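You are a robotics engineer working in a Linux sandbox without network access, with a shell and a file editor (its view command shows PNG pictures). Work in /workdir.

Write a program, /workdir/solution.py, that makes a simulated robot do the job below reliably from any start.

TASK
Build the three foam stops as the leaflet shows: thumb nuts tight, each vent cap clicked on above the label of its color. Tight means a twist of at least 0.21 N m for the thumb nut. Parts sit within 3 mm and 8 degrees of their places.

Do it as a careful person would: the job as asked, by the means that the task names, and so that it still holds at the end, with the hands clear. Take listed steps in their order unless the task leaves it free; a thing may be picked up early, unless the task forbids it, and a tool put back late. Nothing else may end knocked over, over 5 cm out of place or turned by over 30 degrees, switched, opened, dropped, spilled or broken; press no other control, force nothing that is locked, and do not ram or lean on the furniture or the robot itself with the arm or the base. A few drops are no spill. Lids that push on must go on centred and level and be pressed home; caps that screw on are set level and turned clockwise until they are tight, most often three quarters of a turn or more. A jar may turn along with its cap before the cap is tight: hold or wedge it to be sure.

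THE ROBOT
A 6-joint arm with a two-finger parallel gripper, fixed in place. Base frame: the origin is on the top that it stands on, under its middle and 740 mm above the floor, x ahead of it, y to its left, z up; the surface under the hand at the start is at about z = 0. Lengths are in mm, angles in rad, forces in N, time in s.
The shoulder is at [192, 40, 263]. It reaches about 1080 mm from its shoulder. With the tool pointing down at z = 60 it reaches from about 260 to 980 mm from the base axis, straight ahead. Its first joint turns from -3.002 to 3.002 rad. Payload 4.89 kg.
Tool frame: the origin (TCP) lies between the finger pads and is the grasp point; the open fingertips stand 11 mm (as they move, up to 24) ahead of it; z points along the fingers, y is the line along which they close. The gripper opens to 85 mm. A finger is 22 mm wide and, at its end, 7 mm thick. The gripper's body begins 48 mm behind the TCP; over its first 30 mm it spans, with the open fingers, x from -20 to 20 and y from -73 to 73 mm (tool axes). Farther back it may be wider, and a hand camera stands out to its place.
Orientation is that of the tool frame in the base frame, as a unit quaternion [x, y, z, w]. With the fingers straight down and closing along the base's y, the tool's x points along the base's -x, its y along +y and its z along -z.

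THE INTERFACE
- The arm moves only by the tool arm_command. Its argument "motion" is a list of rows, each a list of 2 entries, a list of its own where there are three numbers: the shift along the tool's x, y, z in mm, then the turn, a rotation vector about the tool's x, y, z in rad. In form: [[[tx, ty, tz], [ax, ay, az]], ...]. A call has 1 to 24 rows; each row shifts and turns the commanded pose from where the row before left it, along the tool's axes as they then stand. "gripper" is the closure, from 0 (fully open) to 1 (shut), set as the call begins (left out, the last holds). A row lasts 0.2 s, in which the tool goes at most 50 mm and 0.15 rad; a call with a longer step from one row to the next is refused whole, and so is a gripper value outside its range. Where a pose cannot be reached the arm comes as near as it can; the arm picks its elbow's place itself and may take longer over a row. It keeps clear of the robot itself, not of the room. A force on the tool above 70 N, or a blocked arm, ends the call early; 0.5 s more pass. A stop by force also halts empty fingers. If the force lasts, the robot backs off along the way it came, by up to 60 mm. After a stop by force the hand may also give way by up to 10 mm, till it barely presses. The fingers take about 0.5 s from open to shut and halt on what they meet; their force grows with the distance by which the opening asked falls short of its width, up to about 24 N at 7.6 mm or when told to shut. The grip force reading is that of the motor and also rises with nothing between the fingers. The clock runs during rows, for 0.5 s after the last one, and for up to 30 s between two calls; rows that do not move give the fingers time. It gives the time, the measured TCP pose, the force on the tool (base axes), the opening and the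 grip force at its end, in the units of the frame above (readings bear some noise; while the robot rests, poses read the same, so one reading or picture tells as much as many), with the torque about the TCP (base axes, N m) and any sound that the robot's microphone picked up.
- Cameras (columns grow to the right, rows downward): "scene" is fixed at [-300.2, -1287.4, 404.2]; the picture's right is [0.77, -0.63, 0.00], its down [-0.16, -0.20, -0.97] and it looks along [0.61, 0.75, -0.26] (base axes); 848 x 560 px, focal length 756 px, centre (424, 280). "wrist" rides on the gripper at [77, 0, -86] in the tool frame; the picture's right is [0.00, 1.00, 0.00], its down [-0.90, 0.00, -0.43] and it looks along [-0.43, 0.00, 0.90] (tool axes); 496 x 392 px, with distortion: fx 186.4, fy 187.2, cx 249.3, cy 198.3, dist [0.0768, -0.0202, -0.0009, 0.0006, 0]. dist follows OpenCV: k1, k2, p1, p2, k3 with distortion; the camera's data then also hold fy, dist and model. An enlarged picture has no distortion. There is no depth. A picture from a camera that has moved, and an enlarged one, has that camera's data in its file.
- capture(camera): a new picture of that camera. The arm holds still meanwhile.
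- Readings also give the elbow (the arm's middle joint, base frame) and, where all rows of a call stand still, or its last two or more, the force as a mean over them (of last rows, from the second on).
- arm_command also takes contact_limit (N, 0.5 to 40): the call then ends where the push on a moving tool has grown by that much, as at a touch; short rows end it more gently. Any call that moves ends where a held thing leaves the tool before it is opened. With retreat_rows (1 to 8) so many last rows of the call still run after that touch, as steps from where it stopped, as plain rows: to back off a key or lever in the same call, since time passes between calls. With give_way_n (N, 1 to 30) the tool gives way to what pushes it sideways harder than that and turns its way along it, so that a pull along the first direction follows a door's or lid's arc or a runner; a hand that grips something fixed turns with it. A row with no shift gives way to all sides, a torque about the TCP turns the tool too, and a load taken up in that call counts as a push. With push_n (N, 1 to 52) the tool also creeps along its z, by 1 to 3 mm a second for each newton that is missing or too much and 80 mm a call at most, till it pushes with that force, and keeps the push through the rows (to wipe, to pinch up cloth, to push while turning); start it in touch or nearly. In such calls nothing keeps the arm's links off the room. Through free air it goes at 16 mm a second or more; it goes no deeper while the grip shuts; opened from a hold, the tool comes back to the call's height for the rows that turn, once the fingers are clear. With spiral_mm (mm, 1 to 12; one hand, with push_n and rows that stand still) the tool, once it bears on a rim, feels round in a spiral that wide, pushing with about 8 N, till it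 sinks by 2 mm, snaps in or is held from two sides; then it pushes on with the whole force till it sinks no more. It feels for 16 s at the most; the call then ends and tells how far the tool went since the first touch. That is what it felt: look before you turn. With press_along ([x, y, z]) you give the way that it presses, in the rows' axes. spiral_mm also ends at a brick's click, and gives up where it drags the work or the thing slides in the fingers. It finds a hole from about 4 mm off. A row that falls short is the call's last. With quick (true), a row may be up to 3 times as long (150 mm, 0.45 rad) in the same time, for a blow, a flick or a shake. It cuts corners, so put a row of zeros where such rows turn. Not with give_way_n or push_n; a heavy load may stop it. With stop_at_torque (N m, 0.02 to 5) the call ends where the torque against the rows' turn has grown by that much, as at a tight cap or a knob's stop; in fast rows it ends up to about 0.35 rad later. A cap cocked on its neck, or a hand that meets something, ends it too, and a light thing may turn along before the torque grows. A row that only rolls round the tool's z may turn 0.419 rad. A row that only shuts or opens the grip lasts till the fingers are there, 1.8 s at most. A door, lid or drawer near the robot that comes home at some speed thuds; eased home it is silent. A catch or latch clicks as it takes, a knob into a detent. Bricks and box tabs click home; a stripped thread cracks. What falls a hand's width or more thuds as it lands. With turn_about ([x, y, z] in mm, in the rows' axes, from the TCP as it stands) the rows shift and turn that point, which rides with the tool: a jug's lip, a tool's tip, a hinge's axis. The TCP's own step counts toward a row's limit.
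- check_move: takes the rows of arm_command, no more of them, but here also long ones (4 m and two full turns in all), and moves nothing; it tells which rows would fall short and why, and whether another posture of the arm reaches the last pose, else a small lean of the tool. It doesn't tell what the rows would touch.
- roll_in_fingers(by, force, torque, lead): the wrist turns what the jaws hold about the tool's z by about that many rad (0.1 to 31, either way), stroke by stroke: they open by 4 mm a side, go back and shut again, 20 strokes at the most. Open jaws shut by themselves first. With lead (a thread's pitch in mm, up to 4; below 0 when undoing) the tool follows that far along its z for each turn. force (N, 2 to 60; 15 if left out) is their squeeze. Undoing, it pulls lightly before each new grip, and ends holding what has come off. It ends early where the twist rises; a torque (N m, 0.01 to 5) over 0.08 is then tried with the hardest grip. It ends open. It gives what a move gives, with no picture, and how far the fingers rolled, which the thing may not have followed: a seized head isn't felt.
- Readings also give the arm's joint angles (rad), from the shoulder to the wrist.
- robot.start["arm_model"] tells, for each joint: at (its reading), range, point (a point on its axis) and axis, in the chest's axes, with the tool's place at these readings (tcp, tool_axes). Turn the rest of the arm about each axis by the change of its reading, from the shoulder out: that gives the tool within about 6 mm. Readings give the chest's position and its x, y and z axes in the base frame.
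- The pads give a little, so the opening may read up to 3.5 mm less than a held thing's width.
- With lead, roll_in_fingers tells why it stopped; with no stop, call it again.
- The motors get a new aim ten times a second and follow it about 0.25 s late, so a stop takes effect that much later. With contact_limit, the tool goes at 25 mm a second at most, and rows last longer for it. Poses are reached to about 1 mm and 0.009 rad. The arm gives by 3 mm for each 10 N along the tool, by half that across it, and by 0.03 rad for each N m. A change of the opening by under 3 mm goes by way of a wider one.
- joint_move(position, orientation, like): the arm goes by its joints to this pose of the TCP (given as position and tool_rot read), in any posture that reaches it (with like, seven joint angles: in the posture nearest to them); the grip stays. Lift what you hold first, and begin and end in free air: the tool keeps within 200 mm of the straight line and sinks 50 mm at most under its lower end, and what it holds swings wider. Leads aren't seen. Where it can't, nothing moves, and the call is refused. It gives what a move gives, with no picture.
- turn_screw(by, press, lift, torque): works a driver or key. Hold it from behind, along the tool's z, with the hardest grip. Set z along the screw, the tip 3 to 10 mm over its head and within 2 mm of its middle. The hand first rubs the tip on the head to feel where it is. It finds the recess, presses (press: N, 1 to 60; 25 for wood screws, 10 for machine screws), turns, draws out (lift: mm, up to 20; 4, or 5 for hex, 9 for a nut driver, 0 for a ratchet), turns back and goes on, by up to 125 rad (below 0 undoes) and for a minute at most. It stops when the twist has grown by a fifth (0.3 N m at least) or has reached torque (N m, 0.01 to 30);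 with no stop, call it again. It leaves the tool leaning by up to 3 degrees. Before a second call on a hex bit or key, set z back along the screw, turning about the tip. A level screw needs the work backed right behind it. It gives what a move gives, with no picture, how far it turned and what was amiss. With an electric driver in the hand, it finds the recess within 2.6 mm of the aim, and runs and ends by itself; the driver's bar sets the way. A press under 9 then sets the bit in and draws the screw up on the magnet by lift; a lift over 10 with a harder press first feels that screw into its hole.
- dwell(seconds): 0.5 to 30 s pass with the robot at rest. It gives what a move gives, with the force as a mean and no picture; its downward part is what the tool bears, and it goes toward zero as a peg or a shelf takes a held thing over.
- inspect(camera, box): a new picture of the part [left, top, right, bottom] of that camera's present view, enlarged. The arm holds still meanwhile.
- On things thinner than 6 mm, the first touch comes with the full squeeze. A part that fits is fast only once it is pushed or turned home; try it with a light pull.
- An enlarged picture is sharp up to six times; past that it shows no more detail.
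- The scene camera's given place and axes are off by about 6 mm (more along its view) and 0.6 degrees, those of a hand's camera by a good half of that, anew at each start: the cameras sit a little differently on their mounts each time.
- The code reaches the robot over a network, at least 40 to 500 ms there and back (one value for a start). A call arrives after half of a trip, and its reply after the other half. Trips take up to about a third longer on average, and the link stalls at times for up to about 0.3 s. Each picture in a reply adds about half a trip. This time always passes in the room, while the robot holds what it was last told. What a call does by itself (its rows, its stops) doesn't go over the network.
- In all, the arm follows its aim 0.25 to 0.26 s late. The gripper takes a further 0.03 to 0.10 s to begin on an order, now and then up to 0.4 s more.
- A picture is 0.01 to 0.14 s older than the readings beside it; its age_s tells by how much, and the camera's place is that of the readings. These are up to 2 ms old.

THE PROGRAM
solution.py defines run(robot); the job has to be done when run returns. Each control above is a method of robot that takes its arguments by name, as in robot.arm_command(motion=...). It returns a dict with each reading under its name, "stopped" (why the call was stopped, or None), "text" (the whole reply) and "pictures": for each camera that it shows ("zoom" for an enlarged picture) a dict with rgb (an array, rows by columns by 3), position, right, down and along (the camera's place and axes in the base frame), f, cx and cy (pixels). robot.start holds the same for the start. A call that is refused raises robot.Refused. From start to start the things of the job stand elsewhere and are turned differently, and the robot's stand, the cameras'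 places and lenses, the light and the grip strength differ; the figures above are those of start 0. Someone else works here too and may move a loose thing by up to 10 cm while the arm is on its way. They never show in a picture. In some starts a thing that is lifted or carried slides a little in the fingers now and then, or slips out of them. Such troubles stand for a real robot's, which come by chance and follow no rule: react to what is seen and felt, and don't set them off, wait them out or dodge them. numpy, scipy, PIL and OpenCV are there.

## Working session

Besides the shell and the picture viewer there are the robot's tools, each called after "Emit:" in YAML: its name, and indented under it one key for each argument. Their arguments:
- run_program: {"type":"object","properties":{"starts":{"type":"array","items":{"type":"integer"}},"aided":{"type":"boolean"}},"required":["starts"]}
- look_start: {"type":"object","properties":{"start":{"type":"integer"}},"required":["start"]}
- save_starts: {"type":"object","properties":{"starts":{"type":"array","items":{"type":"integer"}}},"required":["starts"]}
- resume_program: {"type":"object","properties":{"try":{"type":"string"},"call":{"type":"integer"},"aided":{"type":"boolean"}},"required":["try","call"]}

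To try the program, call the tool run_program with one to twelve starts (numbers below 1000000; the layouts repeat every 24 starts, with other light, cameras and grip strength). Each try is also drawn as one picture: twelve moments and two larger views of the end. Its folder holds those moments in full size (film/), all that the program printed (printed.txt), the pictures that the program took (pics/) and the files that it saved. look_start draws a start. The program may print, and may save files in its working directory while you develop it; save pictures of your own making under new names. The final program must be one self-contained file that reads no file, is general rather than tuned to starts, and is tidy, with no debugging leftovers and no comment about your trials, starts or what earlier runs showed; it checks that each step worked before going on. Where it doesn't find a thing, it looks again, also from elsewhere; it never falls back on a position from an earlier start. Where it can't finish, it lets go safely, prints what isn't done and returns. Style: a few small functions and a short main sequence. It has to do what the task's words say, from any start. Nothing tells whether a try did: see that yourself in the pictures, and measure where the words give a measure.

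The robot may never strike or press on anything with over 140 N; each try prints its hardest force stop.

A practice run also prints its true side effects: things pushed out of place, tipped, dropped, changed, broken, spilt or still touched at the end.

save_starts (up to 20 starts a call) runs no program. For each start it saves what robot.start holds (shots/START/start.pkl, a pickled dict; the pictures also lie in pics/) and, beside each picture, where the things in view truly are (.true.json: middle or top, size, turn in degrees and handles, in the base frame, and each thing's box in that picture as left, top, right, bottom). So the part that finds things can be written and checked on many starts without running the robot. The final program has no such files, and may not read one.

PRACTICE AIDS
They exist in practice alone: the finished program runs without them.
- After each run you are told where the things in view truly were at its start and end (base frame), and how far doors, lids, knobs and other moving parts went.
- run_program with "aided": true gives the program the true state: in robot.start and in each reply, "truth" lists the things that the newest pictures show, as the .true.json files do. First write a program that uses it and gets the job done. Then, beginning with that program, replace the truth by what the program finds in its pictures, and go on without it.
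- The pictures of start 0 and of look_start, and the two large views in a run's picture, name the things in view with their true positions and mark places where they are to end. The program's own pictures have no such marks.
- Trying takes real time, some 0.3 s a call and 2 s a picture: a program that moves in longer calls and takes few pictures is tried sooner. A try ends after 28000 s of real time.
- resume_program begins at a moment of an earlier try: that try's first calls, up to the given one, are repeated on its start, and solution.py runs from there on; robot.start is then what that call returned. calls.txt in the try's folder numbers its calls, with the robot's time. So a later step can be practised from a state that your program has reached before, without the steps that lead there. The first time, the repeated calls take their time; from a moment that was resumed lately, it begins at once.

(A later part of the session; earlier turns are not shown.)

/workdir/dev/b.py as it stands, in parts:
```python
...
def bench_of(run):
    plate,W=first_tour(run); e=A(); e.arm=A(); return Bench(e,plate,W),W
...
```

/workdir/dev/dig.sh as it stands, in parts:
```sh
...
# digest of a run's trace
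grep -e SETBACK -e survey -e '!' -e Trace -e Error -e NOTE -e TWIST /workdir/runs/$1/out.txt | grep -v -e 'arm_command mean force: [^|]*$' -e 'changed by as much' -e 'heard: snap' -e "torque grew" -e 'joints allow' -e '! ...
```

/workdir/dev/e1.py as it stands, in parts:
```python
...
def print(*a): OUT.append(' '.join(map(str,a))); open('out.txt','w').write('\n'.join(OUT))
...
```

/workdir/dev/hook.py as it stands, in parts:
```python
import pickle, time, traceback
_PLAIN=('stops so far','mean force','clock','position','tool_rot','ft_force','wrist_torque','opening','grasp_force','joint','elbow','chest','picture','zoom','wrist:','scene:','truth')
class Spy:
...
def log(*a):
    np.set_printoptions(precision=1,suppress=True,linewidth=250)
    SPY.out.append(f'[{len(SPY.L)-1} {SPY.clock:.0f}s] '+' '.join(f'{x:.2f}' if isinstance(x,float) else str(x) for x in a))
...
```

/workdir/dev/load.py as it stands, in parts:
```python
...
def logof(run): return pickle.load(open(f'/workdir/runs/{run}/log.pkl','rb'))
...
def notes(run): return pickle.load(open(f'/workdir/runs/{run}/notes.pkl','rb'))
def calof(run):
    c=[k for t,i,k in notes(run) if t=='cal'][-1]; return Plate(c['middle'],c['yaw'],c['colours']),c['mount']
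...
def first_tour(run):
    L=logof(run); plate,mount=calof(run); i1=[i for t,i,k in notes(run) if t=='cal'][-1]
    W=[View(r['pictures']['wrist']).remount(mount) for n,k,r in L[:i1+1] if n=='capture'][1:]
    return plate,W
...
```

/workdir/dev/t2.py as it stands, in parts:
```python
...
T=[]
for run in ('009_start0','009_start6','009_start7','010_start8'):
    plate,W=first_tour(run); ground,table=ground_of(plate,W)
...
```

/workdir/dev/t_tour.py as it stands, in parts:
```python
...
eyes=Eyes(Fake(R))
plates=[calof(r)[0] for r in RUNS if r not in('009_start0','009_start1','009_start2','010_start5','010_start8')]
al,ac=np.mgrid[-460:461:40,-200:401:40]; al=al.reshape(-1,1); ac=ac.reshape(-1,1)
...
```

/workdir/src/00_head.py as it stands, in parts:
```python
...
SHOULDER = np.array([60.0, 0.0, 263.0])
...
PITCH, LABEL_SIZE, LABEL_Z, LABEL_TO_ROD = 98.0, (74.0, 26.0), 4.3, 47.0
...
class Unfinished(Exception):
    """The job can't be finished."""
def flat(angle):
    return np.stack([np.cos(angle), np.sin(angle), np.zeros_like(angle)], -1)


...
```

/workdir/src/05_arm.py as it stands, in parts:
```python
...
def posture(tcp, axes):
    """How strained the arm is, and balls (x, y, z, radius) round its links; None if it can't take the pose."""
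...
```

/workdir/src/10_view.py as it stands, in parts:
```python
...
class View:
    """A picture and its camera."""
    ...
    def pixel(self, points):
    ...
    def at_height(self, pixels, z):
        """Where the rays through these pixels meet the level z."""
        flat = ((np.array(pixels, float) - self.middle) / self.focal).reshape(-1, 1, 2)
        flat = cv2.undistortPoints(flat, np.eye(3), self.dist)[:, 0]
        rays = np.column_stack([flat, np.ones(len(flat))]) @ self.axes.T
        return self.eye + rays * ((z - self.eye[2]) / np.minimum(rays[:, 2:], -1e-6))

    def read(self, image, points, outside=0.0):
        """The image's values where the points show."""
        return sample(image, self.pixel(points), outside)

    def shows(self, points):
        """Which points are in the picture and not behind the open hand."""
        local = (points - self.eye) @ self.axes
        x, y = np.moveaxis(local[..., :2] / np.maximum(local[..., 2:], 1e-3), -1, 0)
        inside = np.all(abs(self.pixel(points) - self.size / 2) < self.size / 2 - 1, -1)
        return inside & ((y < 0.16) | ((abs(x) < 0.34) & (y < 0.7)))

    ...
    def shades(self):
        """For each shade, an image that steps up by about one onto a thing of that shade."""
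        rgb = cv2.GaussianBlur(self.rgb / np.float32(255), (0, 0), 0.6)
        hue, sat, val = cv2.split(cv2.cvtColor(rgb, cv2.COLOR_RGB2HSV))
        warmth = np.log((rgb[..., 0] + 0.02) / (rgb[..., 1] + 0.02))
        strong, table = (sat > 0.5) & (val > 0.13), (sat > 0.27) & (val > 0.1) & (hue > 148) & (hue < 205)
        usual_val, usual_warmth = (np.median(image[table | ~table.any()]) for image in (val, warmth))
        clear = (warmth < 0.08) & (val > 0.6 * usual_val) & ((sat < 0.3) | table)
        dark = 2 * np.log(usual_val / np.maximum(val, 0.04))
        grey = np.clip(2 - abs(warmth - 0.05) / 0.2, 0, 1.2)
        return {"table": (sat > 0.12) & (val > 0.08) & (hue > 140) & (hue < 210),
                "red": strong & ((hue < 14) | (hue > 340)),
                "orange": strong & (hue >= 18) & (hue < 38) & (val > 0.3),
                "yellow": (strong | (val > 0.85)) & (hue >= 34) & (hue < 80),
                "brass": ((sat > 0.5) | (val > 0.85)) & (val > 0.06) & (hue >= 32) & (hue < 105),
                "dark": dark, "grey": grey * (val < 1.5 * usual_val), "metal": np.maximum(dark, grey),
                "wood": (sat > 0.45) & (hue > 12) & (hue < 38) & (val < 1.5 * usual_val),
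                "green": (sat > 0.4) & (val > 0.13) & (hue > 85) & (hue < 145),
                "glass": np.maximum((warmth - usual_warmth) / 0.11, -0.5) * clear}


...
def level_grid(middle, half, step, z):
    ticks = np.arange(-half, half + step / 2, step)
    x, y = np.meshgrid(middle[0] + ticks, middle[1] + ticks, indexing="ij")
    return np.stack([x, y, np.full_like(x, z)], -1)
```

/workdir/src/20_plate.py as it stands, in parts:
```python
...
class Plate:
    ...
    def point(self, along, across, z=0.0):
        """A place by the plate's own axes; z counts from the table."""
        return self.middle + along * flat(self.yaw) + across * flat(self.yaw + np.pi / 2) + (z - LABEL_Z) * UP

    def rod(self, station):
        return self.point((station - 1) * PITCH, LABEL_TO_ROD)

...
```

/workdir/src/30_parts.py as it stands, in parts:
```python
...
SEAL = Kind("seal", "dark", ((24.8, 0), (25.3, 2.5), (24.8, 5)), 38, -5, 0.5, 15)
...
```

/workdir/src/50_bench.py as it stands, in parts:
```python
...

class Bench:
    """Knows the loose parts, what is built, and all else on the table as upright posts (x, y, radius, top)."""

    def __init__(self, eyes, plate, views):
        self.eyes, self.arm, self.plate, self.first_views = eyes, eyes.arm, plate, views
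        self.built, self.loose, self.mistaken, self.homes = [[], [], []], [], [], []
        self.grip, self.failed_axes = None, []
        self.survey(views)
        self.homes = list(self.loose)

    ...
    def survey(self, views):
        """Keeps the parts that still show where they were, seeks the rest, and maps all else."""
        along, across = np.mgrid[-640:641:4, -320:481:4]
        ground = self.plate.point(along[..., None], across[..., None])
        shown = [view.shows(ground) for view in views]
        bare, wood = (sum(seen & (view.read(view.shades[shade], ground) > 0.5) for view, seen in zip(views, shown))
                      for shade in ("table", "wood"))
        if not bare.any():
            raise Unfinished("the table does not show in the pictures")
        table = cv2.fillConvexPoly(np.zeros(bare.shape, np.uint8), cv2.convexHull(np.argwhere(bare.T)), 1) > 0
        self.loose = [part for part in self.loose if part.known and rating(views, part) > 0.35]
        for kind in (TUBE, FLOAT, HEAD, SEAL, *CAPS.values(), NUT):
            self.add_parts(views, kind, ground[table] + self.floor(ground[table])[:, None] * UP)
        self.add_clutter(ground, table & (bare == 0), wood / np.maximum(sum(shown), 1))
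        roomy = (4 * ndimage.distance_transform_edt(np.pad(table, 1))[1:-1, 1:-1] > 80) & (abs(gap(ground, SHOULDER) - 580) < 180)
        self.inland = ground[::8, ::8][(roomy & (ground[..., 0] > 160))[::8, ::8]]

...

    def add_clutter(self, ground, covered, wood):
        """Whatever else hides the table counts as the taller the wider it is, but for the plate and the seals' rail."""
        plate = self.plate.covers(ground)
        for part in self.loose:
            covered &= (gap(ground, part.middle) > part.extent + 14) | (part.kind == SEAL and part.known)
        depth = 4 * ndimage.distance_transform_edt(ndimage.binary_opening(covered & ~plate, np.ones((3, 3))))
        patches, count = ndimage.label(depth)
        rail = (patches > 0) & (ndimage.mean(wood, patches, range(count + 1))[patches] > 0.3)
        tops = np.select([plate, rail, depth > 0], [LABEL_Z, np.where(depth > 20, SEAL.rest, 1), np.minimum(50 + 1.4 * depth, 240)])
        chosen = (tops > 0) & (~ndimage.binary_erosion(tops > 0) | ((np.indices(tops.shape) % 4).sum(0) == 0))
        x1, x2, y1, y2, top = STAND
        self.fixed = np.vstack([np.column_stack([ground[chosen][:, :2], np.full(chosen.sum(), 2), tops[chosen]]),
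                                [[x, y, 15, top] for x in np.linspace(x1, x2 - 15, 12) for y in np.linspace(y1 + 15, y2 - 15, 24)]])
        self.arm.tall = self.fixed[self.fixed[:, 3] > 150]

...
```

```bash
cd /workdir && sed -i "s/_PLAIN=('stops so far'/_PLAIN=('hardest press','stops so far'/" dev/hook.py && sed -i "s/grep -v -e 'arm_command mean force/sed 's\/hardest press of[^|]*|\\\\?\/\/' | grep -v -e '! arm_command *\\\\[' -e 'arm_command mean force/" dev/dig.sh && cat dev/dig.sh && ls runs | tail -20 && cat dev/load.py dev/a.py dev/b.py
```

```text
#!/bin/bash
# digest of a run's trace
grep -e SETBACK -e survey -e '!' -e Trace -e Error -e NOTE -e TWIST /workdir/runs/$1/out.txt | sed 's/hardest press of[^|]*|\?//' | grep -v -e '! arm_command *\[' -e 'arm_command mean force: [^|]*$' -e 'changed by as much' -e 'heard: snap' -e "torque grew" -e 'joints allow' -e '! arm_command \(mean[^|]*|\)\?stops so far' | sed 's/out of reach, approached as far as the arm can: row [0-9]* //; s/mean force: [^|]*|//; s/; the commanded pose.*//; s/arm_command //; s/  */ /g' | cut -c1-150
012_start10
012_start3
012_start5
013_start10
014_start10
014_start5
015_start10
015_start4
016_start0
016_start11
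016_start2
016_start6
016_start7
016_start9
017_start0
017_start10
017_start2
017_start3
017_start4
017_start5
import glob,pickle,json,sys,time
for f in sorted(glob.glob('/workdir/src/*.py')): exec(compile(open(f).read(),f,'exec'))
np.set_printoptions(precision=1,suppress=True,linewidth=220)
def truth(s):
    T={}
    for f in glob.glob(f'/workdir/shots/{s}/pics/*.true.json'):
        for t in json.load(open(f))['things']: T[(t['name'],tuple(t['centre']))]=t
    return list(T.values())
def logof(run): return pickle.load(open(f'/workdir/runs/{run}/log.pkl','rb'))
KN={'chamber seal':SEAL,'float':FLOAT,'sight tube':TUBE,'chamber head':HEAD,'thumb nut':NUT,**{k.name:k for k in CAPS.values()}}
def tourdata(s,run=None):
    L=logof(run or f'008_start{s}'); m,y,c,mount=pickle.load(open(f'/workdir/dev/cal_{s}.pkl','rb'))
    W=[View(r['pictures']['wrist']).remount(mount) for n,k,r in L if n=='capture'][1:]
    return L,Plate(m,y,c),mount,W
KINDS={k.name:k for k in KN.values()}
def notes(run): return pickle.load(open(f'/workdir/runs/{run}/notes.pkl','rb'))
def calof(run):
    c=[k for t,i,k in notes(run) if t=='cal'][-1]; return Plate(c['middle'],c['yaw'],c['colours']),c['mount']
def tname(k): return {'seal':'chamber seal','head':'chamber head'}.get(k.name,k.name)
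def first_tour(run):
    L=logof(run); plate,mount=calof(run); i1=[i for t,i,k in notes(run) if t=='cal'][-1]
    W=[View(r['pictures']['wrist']).remount(mount) for n,k,r in L[:i1+1] if n=='capture'][1:]
    return plate,W
RUNS=['009_start%d'%s for s in (0,1,2,6,7,9)]+['010_start%d'%s for s in (0,2,3,4,5,8)]
def ground_of(plate,views):
    along, across = np.mgrid[-640:641:4, -320:481:4]
    ground = plate.point(along[..., None], across[..., None])
    bare=sum(v.shows(ground)&(v.read(v.shades['table'],ground)>0.5) for v in views)
    table = cv2.fillConvexPoly(np.zeros(bare.shape, np.uint8), cv2.convexHull(np.argwhere(bare.T)), 1) > 0
    return ground,table
import sys; sys.path.insert(0,'dev')
from load import *
def show(run,rng,name,near=None):
    L=logof(run)
    for i in rng:
        n,k,r=L[i]
        if 'position' not in r: print(i,n); continue
        t=[(t['centre'],t['tilt']) for t in r.get('truth',[]) if t['name']==name]
        t=min(t,key=lambda t:np.linalg.norm(np.array(t[0])-r['position'])) if t else None
        print(i,n,len(k.get('motion',[])),k.get('gripper'),k.get('contact_limit'),r['position'],np.degrees(heading_and_lean(Rot.from_quat(r['tool_rot']).as_matrix())).round(),r['opening'],r['ft_force'],(r['stopped'] or '')[:20],t)
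if __name__=='__main__':
    show('011_start1',range(186,200),'sight tube'); show('011_start8',[219,220,259,260,300,301,341,342],'chamber head')
import sys; sys.path.insert(0,'dev')
from load import *
class A: pass
def bench_of(run):
    plate,W=first_tour(run); e=A(); e.arm=A(); return Bench(e,plate,W),W
if __name__=='__main__':
    b,W=bench_of('016_start2'); print([(p.kind.name,p.middle.round().tolist()) for p in b.loose if p.kind not in (FLOAT,SEAL,NUT)])
    g,t=ground_of(b.plate,W)
    for k in (HEAD,TUBE,*CAPS.values()): print(k.name,[(round(float(s),2),p.middle.round().tolist()) for s,p in spot_parts(W,Part.standing(k,0*UP),g[t])])
    L=logof('016_start7'); i1=[i for t,i,k in notes('016_start7') if t=='cal'][0]
    sp=[r for n,k,r in L[:i1] if n=='capture'][0]; v=View(sp['pictures']['wrist'])
    s,p=spot_plate([View(x) for x in L[0][2]['pictures'].values()],SHOULDER,1000,7); print(s,p)
    print(spot_plate([v],p.middle,260,2), calof('016_start7')[0]); cv2.imwrite('dev/m1.png',cv2.resize(v.rgb[...,::-1],None,fx=1.6,fy=1.6))
```

```bash
cd /workdir && python - <<'E'
import pickle,numpy as np
L=pickle.load(open('runs/017_start0/log.pkl','rb'))
for i in range(366,378):
    n,k,r=L[i]
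    print(i,n,{a:(len(b) if a=='motion' else b) for a,b in k.items()},r.get('position'),r.get('elbow'),r.get('stopped'))
    if i in(372,373): print(r['text'][:1500])
E
```

```text
366 arm_command {'motion': 2, 'contact_limit': 6} [493.9, -212.9, 33.8] [310.6, -204.2, 536.1] None
367 arm_command {'motion': 1, 'contact_limit': 8} [493.9, -212.9, 33.9] [310.6, -204.2, 536.1] None
368 arm_command {'motion': 1, 'contact_limit': 8} [493.8, -212.9, 35.2] [310.2, -206.6, 537.3] None
369 arm_command {'motion': 1, 'contact_limit': 8} [493.7, -212.9, 35.1] [310.2, -206.6, 537.3] None
370 arm_command {'motion': 1, 'gripper': 1.0} [494.4, -212.1, 34.8] [315.6, -207.9, 537.7] None
371 arm_command {'motion': 24} [550.5, -122.3, 123.1] [310.8, -135.0, 580.1] None
372 arm_command {'motion': 1} [550.5, -121.8, 87.3] [324.9, -138.7, 563.2] None
clock: 789.8
position: [550.5, -121.8, 87.3]
tool_rot: [0.235, 0.877, 0.107, -0.405]
ft_force: [0.9, -0.3, -0.3]
wrist_torque: [0.0, 0.02, 0.03]
opening: 45.8
grasp_force: 23.7
joint angles: [-0.515, 0.782, 0.0, 1.461, 1.379, 1.566, 0.007]
elbow: [324.9, -138.7, 563.2]
joints allow a turn about the tool's z of: [2.967, -2.967]
the forearm leant on something, up to 31 N
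chest position: [0.0, -0.1, 263.0]
chest axes: [[1.0, 0.0, 0.0006], [0.0, 1.0, -0.0003], [-0.0006, 0.0003, 1.0]]
hardest press of base, trunk or arm so far: 31 N
373 arm_command {'motion': 1, 'contact_limit': 4} [560.8, -125.5, 79.5] [328.2, -142.3, 559.5] stopped in row 1: the arm was blocked (forearm on something outside); the commanded pose is now the measured one
clock: 791.5
position: [560.8, -125.5, 79.5]
tool_rot: [0.235, 0.883, 0.105, -0.391]
ft_force: [-0.2, 0.4, -1.1]
wrist_torque: [0.02, 0.0, 0.0]
opening: 45.8
grasp_force: 24.2
joint angles: [-0.511, 0.798, 0.0, 1.445, 1.408, 1.564, 0.005]
elbow: [328.2, -142.3, 559.5]
joints allow a turn about the tool's z of: [2.967, -2.967]
the forearm leant on something, up to 82 N
chest position: [-0.1, -0.1, 263.0]
chest axes: [[1.0, -0.0001, 0.0011], [0.0001, 1.0, -0.0006], [-0.0011, 0.0006, 1.0]]
hardest press of base, trunk or arm so far: 82 N
stops so far: 1
stopped in row 1: the arm was blocked (forearm on something outside); the commanded pose is now the measured one
374 arm_command {'motion': 1, 'gripper': 0.32000000000000006} [561.3, -125.4, 79.5] [331.0, -144.3, 560.9] None
375 arm_command {'motion': 4} [562.5, -123.8, 220.1] [283.1, -117.3, 603.0] None
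376 arm_command {'motion': 18, 'gripper': 0.0} [606.3, -23.5, 180.1] [163.7, -37.4, 674.1] None
377 inspect {'camera': 'wrist', 'box': [158.67734196266164, 223.37937418703538, 343.5913847939885, 369.5211177150195]} None None None
```

```bash
cd /workdir && cat > /tmp/q.py <<'E'
import sys; sys.path.insert(0,'dev')
from load import *
L=logof('017_start0')
r=L[373][2]; tcp=np.array(r['position']); ax=Rot.from_quat(r['tool_rot']).as_matrix()
s,b=posture(tcp,ax)
print(b[[0,11,12,18,23,24,35,36,47,48,59]])
for t in L[0][2]['truth']: print(t['name'],t['centre'],t.get('size'))
plate,m=calof('017_start0'); print([plate.rod(i) for i in range(3)])
sv=[k for t,i,k in notes('017_start0') if t=='survey' and i<372][-1]['fixed']
print(len(sv))
d=cdist(b[:,:2],sv[:,:2])-sv[:,2]; ab=b[:,2:3]-sv[:,3]
dist=np.maximum(np.maximum(d,ab),0.7*(d+ab))-b[:,3:]
i,j=np.unravel_index(dist.argmin(),dist.shape); print(dist.min(),b[i],sv[j])
img=np.zeros((900,900,3),np.uint8)
for x,y,r_,top in sv: cv2.circle(img,(int(450-y/1.5-150),int(800-x/1.5)),2,(0,int(min(255,top+40)),255 if top>100 else 0),-1)
for x,y,z,r_ in b: cv2.circle(img,(int(450-y/1.5-150),int(800-x/1.5)),int(r_/1.5),(255,int(min(z,255)),0),1)
cv2.imwrite('dev/m1.png',img)
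E
python /tmp/q.py; ls runs/017_start0 runs/017_start0/film
```

```text
[[ 127.6  120.3  263.    58. ]
 [ 392.3  -28.4  560.4   58. ]
 [ 324.7 -148.7  560.4   48. ]
 [ 470.4 -230.6  427.2   48. ]
 [ 591.9 -298.9  316.1   48. ]
 [ 591.9 -298.9  316.1   58. ]
 [ 611.5 -264.   316.1   58. ]
 [ 655.6 -185.5  316.1   50. ]
 [ 716.1 -215.   242.1   50. ]
 [ 716.1 -215.   242.1   42. ]
 [ 642.3 -172.4  164.8   42. ]]
chamber seal [321.0, -804.0, 18.0] [51.0, 51.0, 5.0]
float [352.0, -558.0, 18.0] [28.0, 27.0, 36.0]
sight tube [71.0, -526.0, 40.0] [46.0, 46.0, 80.0]
chamber head [37.0, -684.0, 11.0] [51.0, 51.0, 22.0]
chamber seal [319.0, -874.0, 18.0] [51.0, 51.0, 5.0]
float [340.0, -421.0, 18.0] [28.0, 27.0, 36.0]
sight tube [152.0, -265.0, 40.0] [46.0, 46.0, 80.0]
chamber head [181.0, -818.0, 11.0] [51.0, 51.0, 22.0]
chamber seal [317.0, -944.0, 18.0] [51.0, 51.0, 5.0]
float [253.0, -91.0, 18.0] [28.0, 27.0, 36.0]
sight tube [458.0, -177.0, 40.0] [46.0, 46.0, 80.0]
chamber head [276.0, -694.0, 11.0] [51.0, 51.0, 22.0]
thumb nut [351.0, -713.0, 7.0] [29.0, 29.0, 13.0]
orange vent cap [230.0, -293.0, 10.0] [18.0, 18.0, 19.0]
thumb nut [125.0, -611.0, 7.0] [29.0, 29.0, 13.0]
green vent cap [437.0, -476.0, 10.0] [18.0, 18.0, 19.0]
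[array([ 205.4, -401.6,    0.5]), array([ 205.4, -499.6,    0.5]), array([ 205.3, -597.6,    0.5])]
2032
82.74144342939982 [ 591.9 -298.9  316.1   58. ] [ 606.4 -419.7    2.   234.8]
runs/017_start0:
calls.txt
film
film.png
log.pkl
notes.pkl
out.txt
pics
printed.txt
solution.py

runs/017_start0/film:
00_0s.png
01_44s.png
02_83s.png
03_154s.png
04_221s.png
05_327s.png
06_463s.png
07_641s.png
08_885s.png
09_1036s.png
10_1250s.png
11_1451s.png
```

View /workdir/start0/pics/000_scene.png

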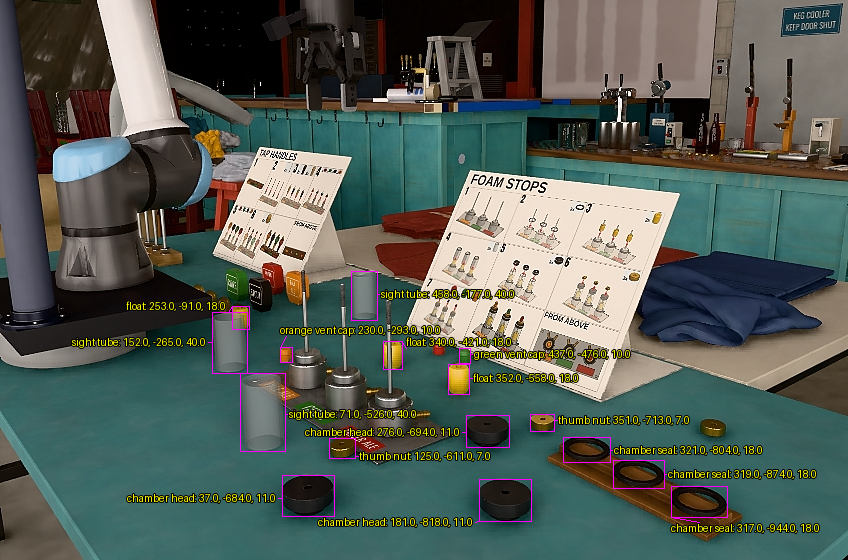

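View /workdir/dev/m1.png

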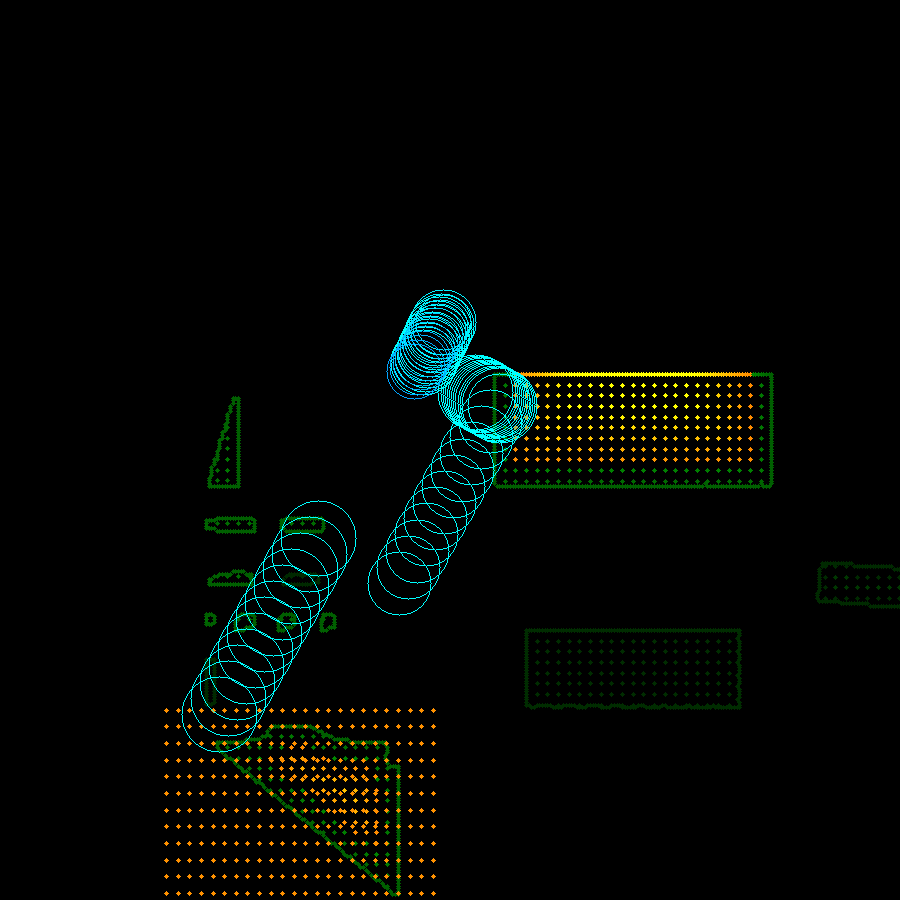

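```bash
cd /workdir && cat > /tmp/q.py <<'E'
import sys; sys.path.insert(0,'dev')
from load import *
L=logof('017_start0')
r=L[373][2]; tcp=np.array(r['position']); ax=Rot.from_quat(r['tool_rot']).as_matrix()
s,b=posture(tcp,ax)
v=View(L[0][2]['pictures']['scene']); img=v.rgb[...,::-1].copy()
for p in b:
    px=v.pixel(p[:3]); cv2.circle(img,tuple(px.astype(int)),int(p[3]*756/np.linalg.norm(p[:3]-v.eye)),(0,255,255),1)
cv2.imwrite('dev/m2.png',img)
plate,W=first_tour('017_start0')
# top view mosaic
g=level_grid(np.array([450,-350,0]),600,1.5,0)
acc=[]
for w in W:
    sh=w.shows(g); im=np.stack([w.read(w.rgb[...,c],g) for c in range(3)],-1); im[~sh]=np.nan; acc.append(im)
m=np.nan_to_num(np.nanmedian(acc,0))[::-1,::-1,::-1].astype(np.uint8).copy()
for x,y,z,r_ in b: cv2.circle(m,(int(400-(y+350)/1.5),int(400-(x-450)/1.5)),int(r_/1.5),(255,int(min(z,255)),0),1)
cv2.imwrite('dev/m3.png',m)
E
python /tmp/q.py 2>/dev/null
```

```text
(no output)
```

View /workdir/dev/m3.png

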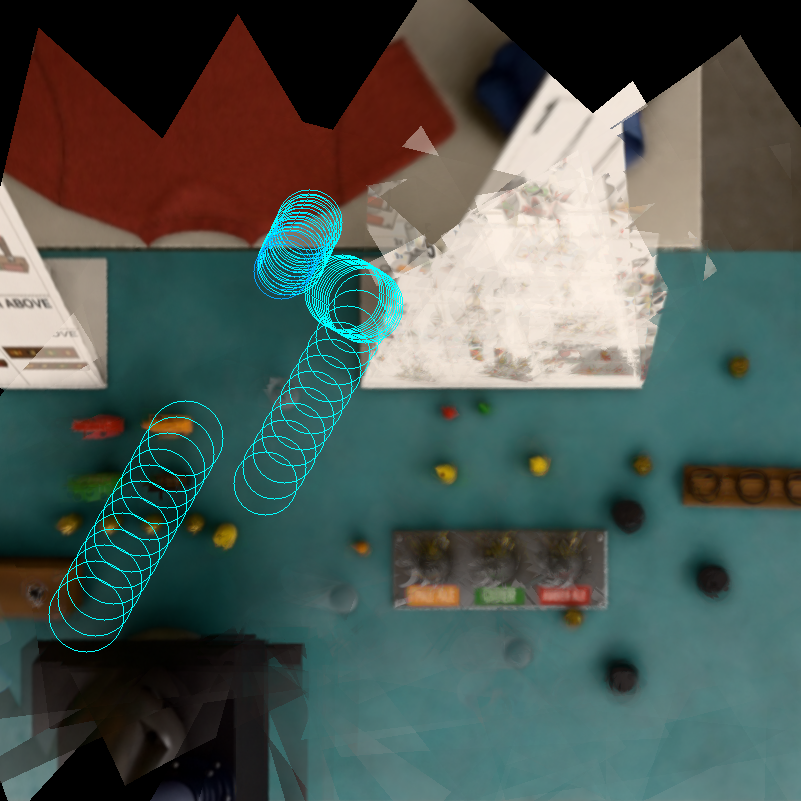

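```bash
cd /workdir && cat > /tmp/q.py <<'E'
import sys; sys.path.insert(0,'dev')
from load import *
L=logof('017_start0')
v=View(L[0][2]['pictures']['scene'])
def aty(px,y):
    d=v.axes@np.r_[(np.array(px)-v.middle)/v.focal,1]; return v.eye+d*(y-v.eye[1])/d[1]
print(v.eye)
bl,br=v.at_height([[408,322],[600,392]],0); print(bl,br)
print(aty((468,170),bl[1]),aty((685,195),br[1]))
bl,br=v.at_height([[213,258],[307,272]],0); print(bl,br)
print(aty((258,148),bl[1]),aty((351,157),br[1]))
tiles=[]
for run in ['016_start0','009_start1','016_start2','017_start3','017_start4','017_start5','016_start6','016_start7','010_start8','016_start9','017_start10','016_start11']:
    plate,W=first_tour(run)
    al,ac=np.mgrid[-1000:1001:5,-400:701:5]
    g=plate.point(al[...,None],ac[...,None])
    acc=[]
    for w in W:
        sh=w.shows(g); im=np.stack([w.read(w.rgb[...,c],g) for c in range(3)],-1); im[~sh]=np.nan; acc.append(im)
    bare=sum(w.shows(g)&(w.read(w.shades['table'],g)>0.5) for w in W)
    m=np.nan_to_num(np.nanmedian(acc,0)); m[bare>0]=(0,90,90)
    m=np.ascontiguousarray(m.transpose(1,0,2)[::-1,:,::-1]).astype(np.uint8)
    d=SHOULDER-plate.middle; cv2.circle(m,(int(200+d@flat(plate.yaw)/5),int(140-d@flat(plate.yaw+np.pi/2)/5)),8,(0,0,255),2)
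    cv2.putText(m,run,(5,15),0,0.5,(255,255,0)); tiles.append(m)
cv2.imwrite('dev/m1.png',np.vstack([np.hstack(tiles[i:i+3]) for i in range(0,12,3)]))
E
python /tmp/q.py 2>/dev/null
```

```text
[ -300.2 -1287.4   404.2]
[ 466.9 -304.     0. ] [ 479.  -706.6    0. ]
[ 602.5 -304.   252.3] [ 642.3 -706.6  250.4]
[412.1 371.    0. ] [514.1 113.9   0. ]
[544.1 371.  249.1] [636.5 113.9 241.5]
```

View /workdir/dev/m1.png

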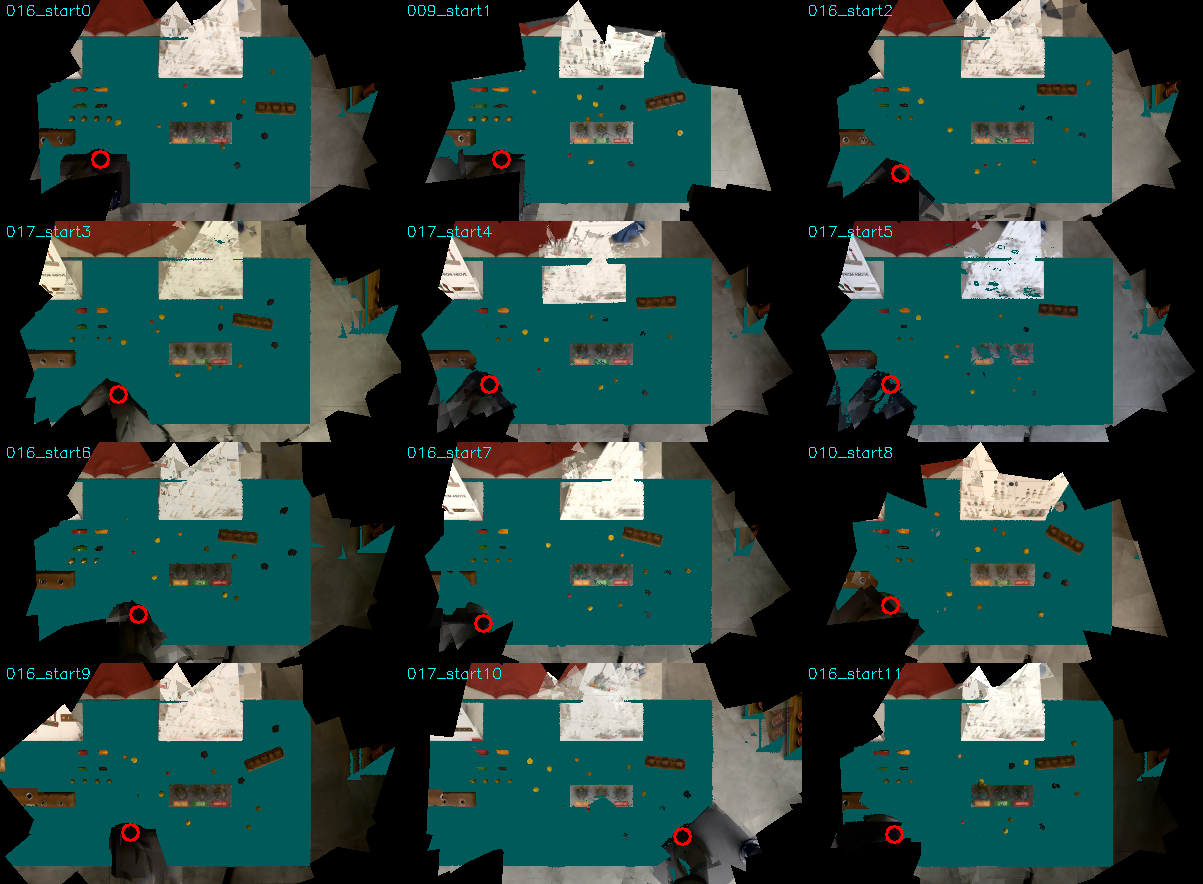

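```bash
cd /workdir && python - <<'E'
import re
p='src/10_view.py'; s=open(p).read()
s=s.replace('''                "wood": (sat > 0.45)''','''                "paper": (sat < 0.25) & (val > 1.3 * usual_val),
                "wood": (sat > 0.45)''')
open(p,'w').write(s)
p='src/50_bench.py'; s=open(p).read()
s=s.replace('''        bare, wood = (sum(seen & (view.read(view.shades[shade], ground) > 0.5) for view, seen in zip(views, shown))
                      for shade in ("table", "wood"))
''','''        bare, wood, paper = (sum(seen & (view.read(view.shades[shade], ground) > 0.5) for view, seen in zip(views, shown))
                             / np.maximum(sum(shown), 1) for shade in ("table", "wood", "paper"))
''')
s=s.replace('''self.add_clutter(ground, table & (bare == 0), wood / np.maximum(sum(shown), 1))''','''self.add_clutter(ground, table & ((bare == 0) | (paper > 0.9)), wood, paper)''')
s=s.replace('''    def add_clutter(self, ground, covered, wood):
        """Whatever else hides the table counts as the taller the wider it is, but for the plate and the seals' rail."""''','''    def add_clutter(self, ground, covered, wood, paper):
        """Maps the plate, the seals' rail and the leaflet's sloping stand; all else counts as the taller the wider it is."""''')
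s=s.replace('''        rail = (patches > 0) & (ndimage.mean(wood, patches, range(count + 1))[patches] > 0.3)
        tops = np.select([plate, rail, depth > 0], [LABEL_Z, np.where(depth > 20, SEAL.rest, 1), np.minimum(50 + 1.4 * depth, 240)])
''','''        rail, leaflet = (ndimage.mean(share, patches, range(count + 1))[patches] > 0.3 for share in (wood, paper))
        slope = np.maximum.accumulate(ndimage.maximum_filter1d(depth * leaflet, 99, axis=0), axis=1)
        tops = np.select([plate, depth == 0, rail, leaflet], [LABEL_Z, 0, np.where(depth > 20, SEAL.rest, 1), 35 + 1.7 * slope],
                         np.minimum(50 + 1.4 * depth, 240)).clip(max=270)
''')
open(p,'w').write(s)
E
cat > /tmp/q.py <<'E'
import sys; sys.path.insert(0,'dev')
from b import *
tiles=[]
for run in ['016_start0','009_start1','016_start2','017_start3','017_start4','017_start5','016_start6','016_start7','010_start8','016_start9','017_start10','016_start11']:
    Bench.add_parts=lambda *a:None
    b,W=bench_of(run); plate=b.plate
    m=np.zeros((220,400,3),np.uint8)
    for x,y,r,top in b.fixed:
        d=np.array([x,y,0])-plate.middle
        cv2.circle(m,(int(200+d@flat(plate.yaw)/4),int(130-d@flat(plate.yaw+np.pi/2)/4)),1,cv2.applyColorMap(np.uint8([[min(top/270*255,255)]]),cv2.COLORMAP_JET)[0,0].tolist(),-1)
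    cv2.putText(m,run,(5,15),0,0.5,(255,255,0)); tiles.append(m)
cv2.imwrite('dev/m1.png',np.vstack([np.hstack(tiles[i:i+3]) for i in range(0,12,3)]))
E
python /tmp/q.py 2>&1 | tail -3
python - <<'E'
import glob,pickle,re,collections
C=collections.Counter()
for f in glob.glob('/workdir/runs/01[1-7]*/out.txt'):
    for l in open(f):
        if '   ! ' in l:
            for part in l.split('! ',1)[1].split('|'):
                part=re.sub(r'\[[^\]]*\]','',part); part=re.sub(r'-?[\d.]+','#',part).replace('arm_command ','').strip()
                C[part[:140]]+=1
for k,v in C.most_common(50): print(v,k)
E
```

```text
413 stopped in row #: the torque grew by the amount asked; the commanded pose is now the measured one
180 hardest press of base, trunk or arm so far: # N
155 stopped in row #: the force on the tool changed by as much as was asked; the commanded pose now lies on the row's line, as far along as the 
30 heard: snap
19 the tool went since the first touch:
18 heard: thud
16 out of reach, approached as far as the arm can: row # (row #: the arm would meet the robot's body; short by # mm and # rad)
11 stopped in row #: it sank and bears again, or is held from two sides; the commanded pose is now the measured one
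5 stopped in row #: the held thing left the tool; the commanded pose is now the measured one
4 out of reach, approached as far as the arm can: row # (row #: joint # at its end (# is at the shoulder); short by # mm and # rad)
4 the forearm leant on something, up to # N
3 roll_in_fingers fingers rolled: #
3 strokes: #
3 stopped: the twist at the wrist rose to the torque asked for
1 stopped in row #: the arm was blocked (forearm on something outside); the commanded pose is now the measured one
1 heard: thud, thud
```

View /workdir/dev/m1.png

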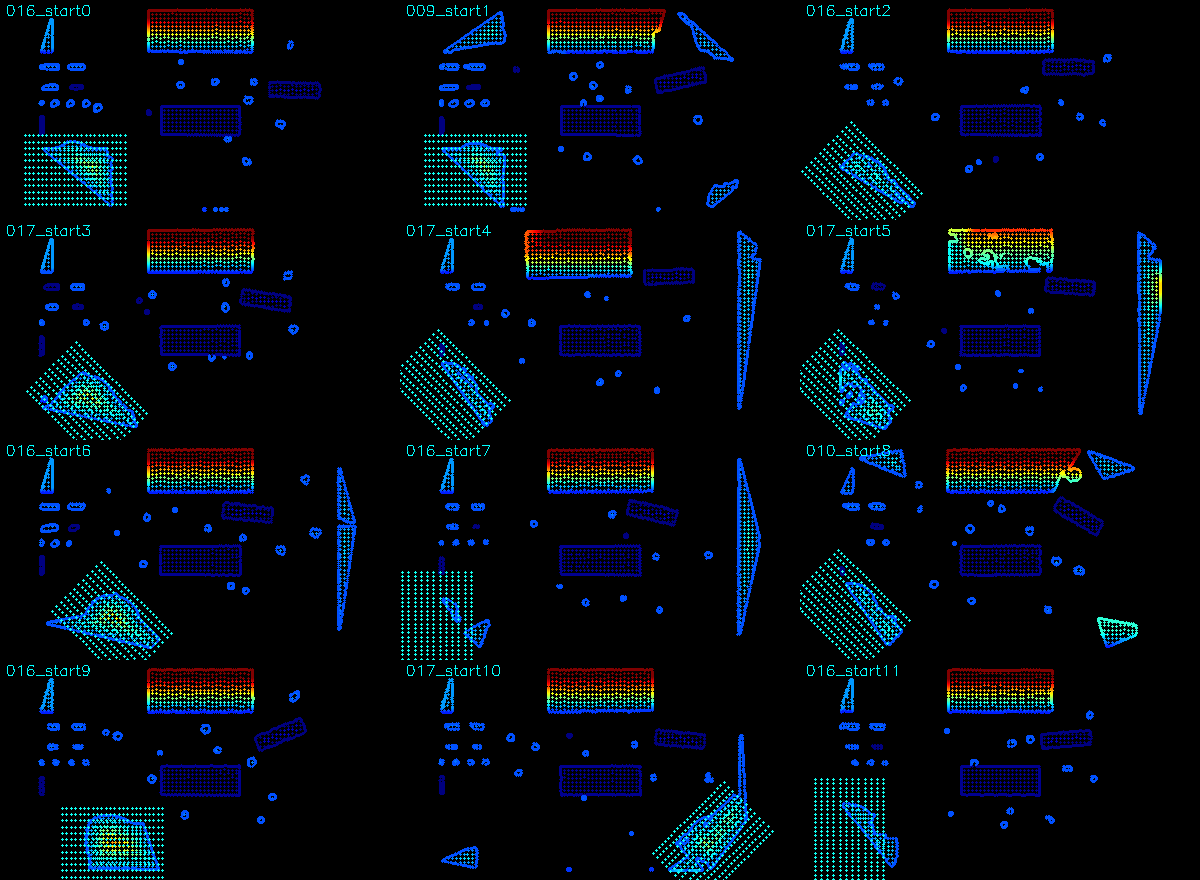

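```bash
cd /workdir && cat > /tmp/q.py <<'E'
import sys; sys.path.insert(0,'dev')
from b import *
for run in ['016_start0','009_start1','016_start2','017_start3','017_start4','017_start5','016_start6','016_start7','010_start8','016_start9','017_start10','016_start11']:
    plate,W=first_tour(run)
    out=[]
    for (a0,a1,c0,c1) in ((-190,100,330,470),(-300,500,-300,300),(-140,140,20,90)):
        al,ac=np.mgrid[a0:a1:4,c0:c1:4]; g=plate.point(al[...,None],ac[...,None]); S=[]
        for w in W:
            rgb = cv2.GaussianBlur(w.rgb / np.float32(255), (0, 0), 0.6)
            hue, sat, val = cv2.split(cv2.cvtColor(rgb, cv2.COLOR_RGB2HSV))
            S.append(w.shows(g)*w.read(sat*((val > 0.08) & (hue > 140) & (hue < 210)),g))
        S=np.max(S,0); out.append(np.percentile(S,[50,90,99.5] if c0>0 else [8,15,50]).round(2))
    np.set_printoptions(precision=2)
    print(run,*out)
E
python /tmp/q.py 2>&1 | tail -12
```

```text
016_start0 [0. 0. 0.] [0.   0.34 0.43] [0. 0. 0.]
009_start1 [0. 0. 0.] [0.   0.29 0.39] [0. 0. 0.]
016_start2 [0. 0. 0.] [0.   0.33 0.42] [0.   0.   0.15]
017_start3 [0. 0. 0.] [0.   0.34 0.42] [0. 0. 0.]
017_start4 [0. 0. 0.] [0.02 0.34 0.44] [0.   0.05 0.18]
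017_start5 [0.02 0.09 0.42] [0.16 0.46 0.54] [0.06 0.27 0.44]
016_start6 [0. 0. 0.] [0.   0.33 0.44] [0. 0. 0.]
016_start7 [0. 0. 0.] [0.   0.34 0.45] [0.   0.   0.16]
010_start8 [0. 0. 0.] [0.   0.24 0.36] [0. 0. 0.]
016_start9 [0. 0. 0.] [0.   0.19 0.44] [0. 0. 0.]
017_start10 [0.   0.   0.04] [0.   0.04 0.41] [0.   0.06 0.44]
016_start11 [0.   0.   0.01] [0.   0.41 0.5 ] [0.   0.02 0.24]
```

```bash
cd /workdir && python - <<'E'
p='src/10_view.py'; s=open(p).read()
s=s.replace('''usual_val, usual_warmth = (np.median(image[table | ~table.any()]) for image in (val, warmth))''','''usual_sat, usual_val, usual_warmth = (np.median(image[table | ~table.any()]) for image in (sat, val, warmth))''')
s=s.replace('''"table": (sat > 0.12) &''','''"table": (sat > 0.45 * usual_sat) &''')
open(p,'w').write(s)
p='src/50_bench.py'; s=open(p).read()
s=s.replace('''        if not bare.any():
            raise Unfinished("the table does not show in the pictures")
        table = cv2.fillConvexPoly(np.zeros(bare.shape, np.uint8), cv2.convexHull(np.argwhere(bare.T)), 1) > 0
''','''        table = table_top(bare > 0)
''')
s=s.replace('''table & ((bare == 0) | (paper > 0.9))''','''table & (bare == 0)''')
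s=s.replace('''class Bench:
''','''def table_top(bare):
    """The cells within the outline of the largest stretch of bare table."""
    stretches, count = ndimage.label(ndimage.binary_opening(bare, np.ones((5, 5)), border_value=1))
    if not count:
        raise Unfinished("the table does not show in the pictures")
    largest = stretches == np.bincount(stretches[stretches > 0]).argmax()
    return cv2.fillConvexPoly(np.zeros(bare.shape, np.uint8), cv2.convexHull(np.argwhere(largest.T)), 1) > 0


class Bench:
''')
open(p,'w').write(s)
E
cat > /tmp/q.py <<'E'
import sys; sys.path.insert(0,'dev')
from b import *
tiles=[]
for run in ['016_start0','009_start1','016_start2','017_start3','017_start4','017_start5','016_start6','016_start7','010_start8','016_start9','017_start10','016_start11']:
    Bench.add_parts=lambda *a:None
    b,W=bench_of(run); plate=b.plate
    m=np.zeros((220,400,3),np.uint8)
    for x,y,r,top in b.fixed:
        d=np.array([x,y,0])-plate.middle
        cv2.circle(m,(int(200+d@flat(plate.yaw)/4),int(130-d@flat(plate.yaw+np.pi/2)/4)),1,cv2.applyColorMap(np.uint8([[min(top/270*255,255)]]),cv2.COLORMAP_JET)[0,0].tolist(),-1)
    cv2.putText(m,run,(5,15),0,0.5,(255,255,0)); tiles.append(m)
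cv2.imwrite('dev/m1.png',np.vstack([np.hstack(tiles[i:i+3]) for i in range(0,12,3)]))
E
python /tmp/q.py 2>&1 | tail -3; cat dev/t_plate.py; ls shots
```

```text
import glob,pickle,json,time
exec(''.join(open(f).read() for f in sorted(glob.glob('src/[0-2]*.py'))))
np.set_printoptions(precision=0,suppress=True,linewidth=250)
allp={}
for s in range(12):
    d=pickle.load(open(f'shots/{s}/start.pkl','rb')); V=[View(d['pictures'][c]) for c in('wrist','scene')]
    t=time.time(); o=[spot_plate(v,SHOULDER,1000,7) for v in(V,)]
    print(s,[(round(float(a),2),p.middle[:2],round(np.degrees(p.yaw)),p.colours[0]) for a,p in o],round(time.time()-t,1))
    p=o[0][1]
    for t in json.load(open(f'shots/{s}/pics/000_scene.true.json'))['things']:
        r=np.array(t['centre'])-p.middle; allp.setdefault(t['name'],[]).append((r@flat(p.yaw),r@flat(p.yaw+np.pi/2)))

for k,v in allp.items(): print(k,np.min(v,0),np.max(v,0))
0
1
10
11
2
3
4
5
6
7
8
9
```

View /workdir/dev/m1.png

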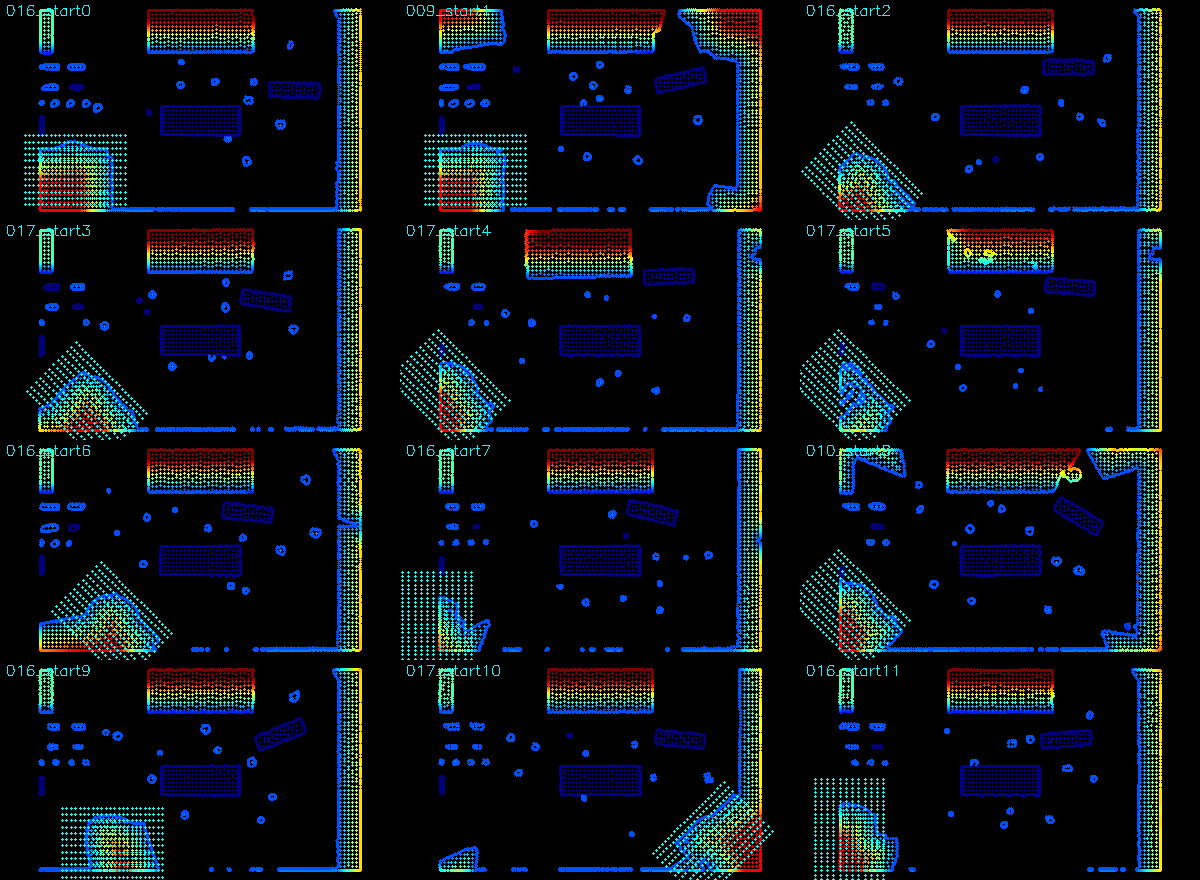

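```bash
cd /workdir && sed -i 's/np.ones((5, 5)), border_value=1)/np.ones((5, 5)))/' src/50_bench.py && python /tmp/q.py 2>&1 | tail -3; python dev/t_plate.py
```

```text
0 [(0.92, array([ 151., -525.]), 266, 'orange')] 1.6
1 [(0.84, array([ 162., -497.]), 270, 'orange')] 1.6
2 [(0.96, array([ 541., -242.]), 315, 'orange')] 1.3
3 [(0.95, array([ 462., -172.]), 315, 'orange')] 1.6
4 [(0.95, array([ 531., -321.]), 315, 'orange')] 1.7
5 [(0.81, array([ 532., -330.]), 312, 'orange')] 1.6
6 [(0.97, array([ 393., -103.]), 315, 'orange')] 1.5
7 [(0.96, array([649., 211.]), 0, 'orange')] 1.6
8 [(0.95, array([ 531., -321.]), 315, 'orange')] 1.7
9 [(0.95, array([ 205., -343.]), 270, 'orange')] 1.6
10 [(0.96, array([470., 172.]), 224, 'orange')] 1.7
11 [(0.96, array([593., 148.]), 0, 'orange')] 1.6
chamber seal [117. 183.] [407. 307.]
float [-442. -155.] [123. 226.]
sight tube [-440. -170.] [ 17. 330.]
chamber head [ -98. -163.] [455. 379.]
thumb nut [-117. -146.] [430. 307.]
orange vent cap [-373. -171.] [102. 351.]
green vent cap [-370. -145.] [100. 322.]
```

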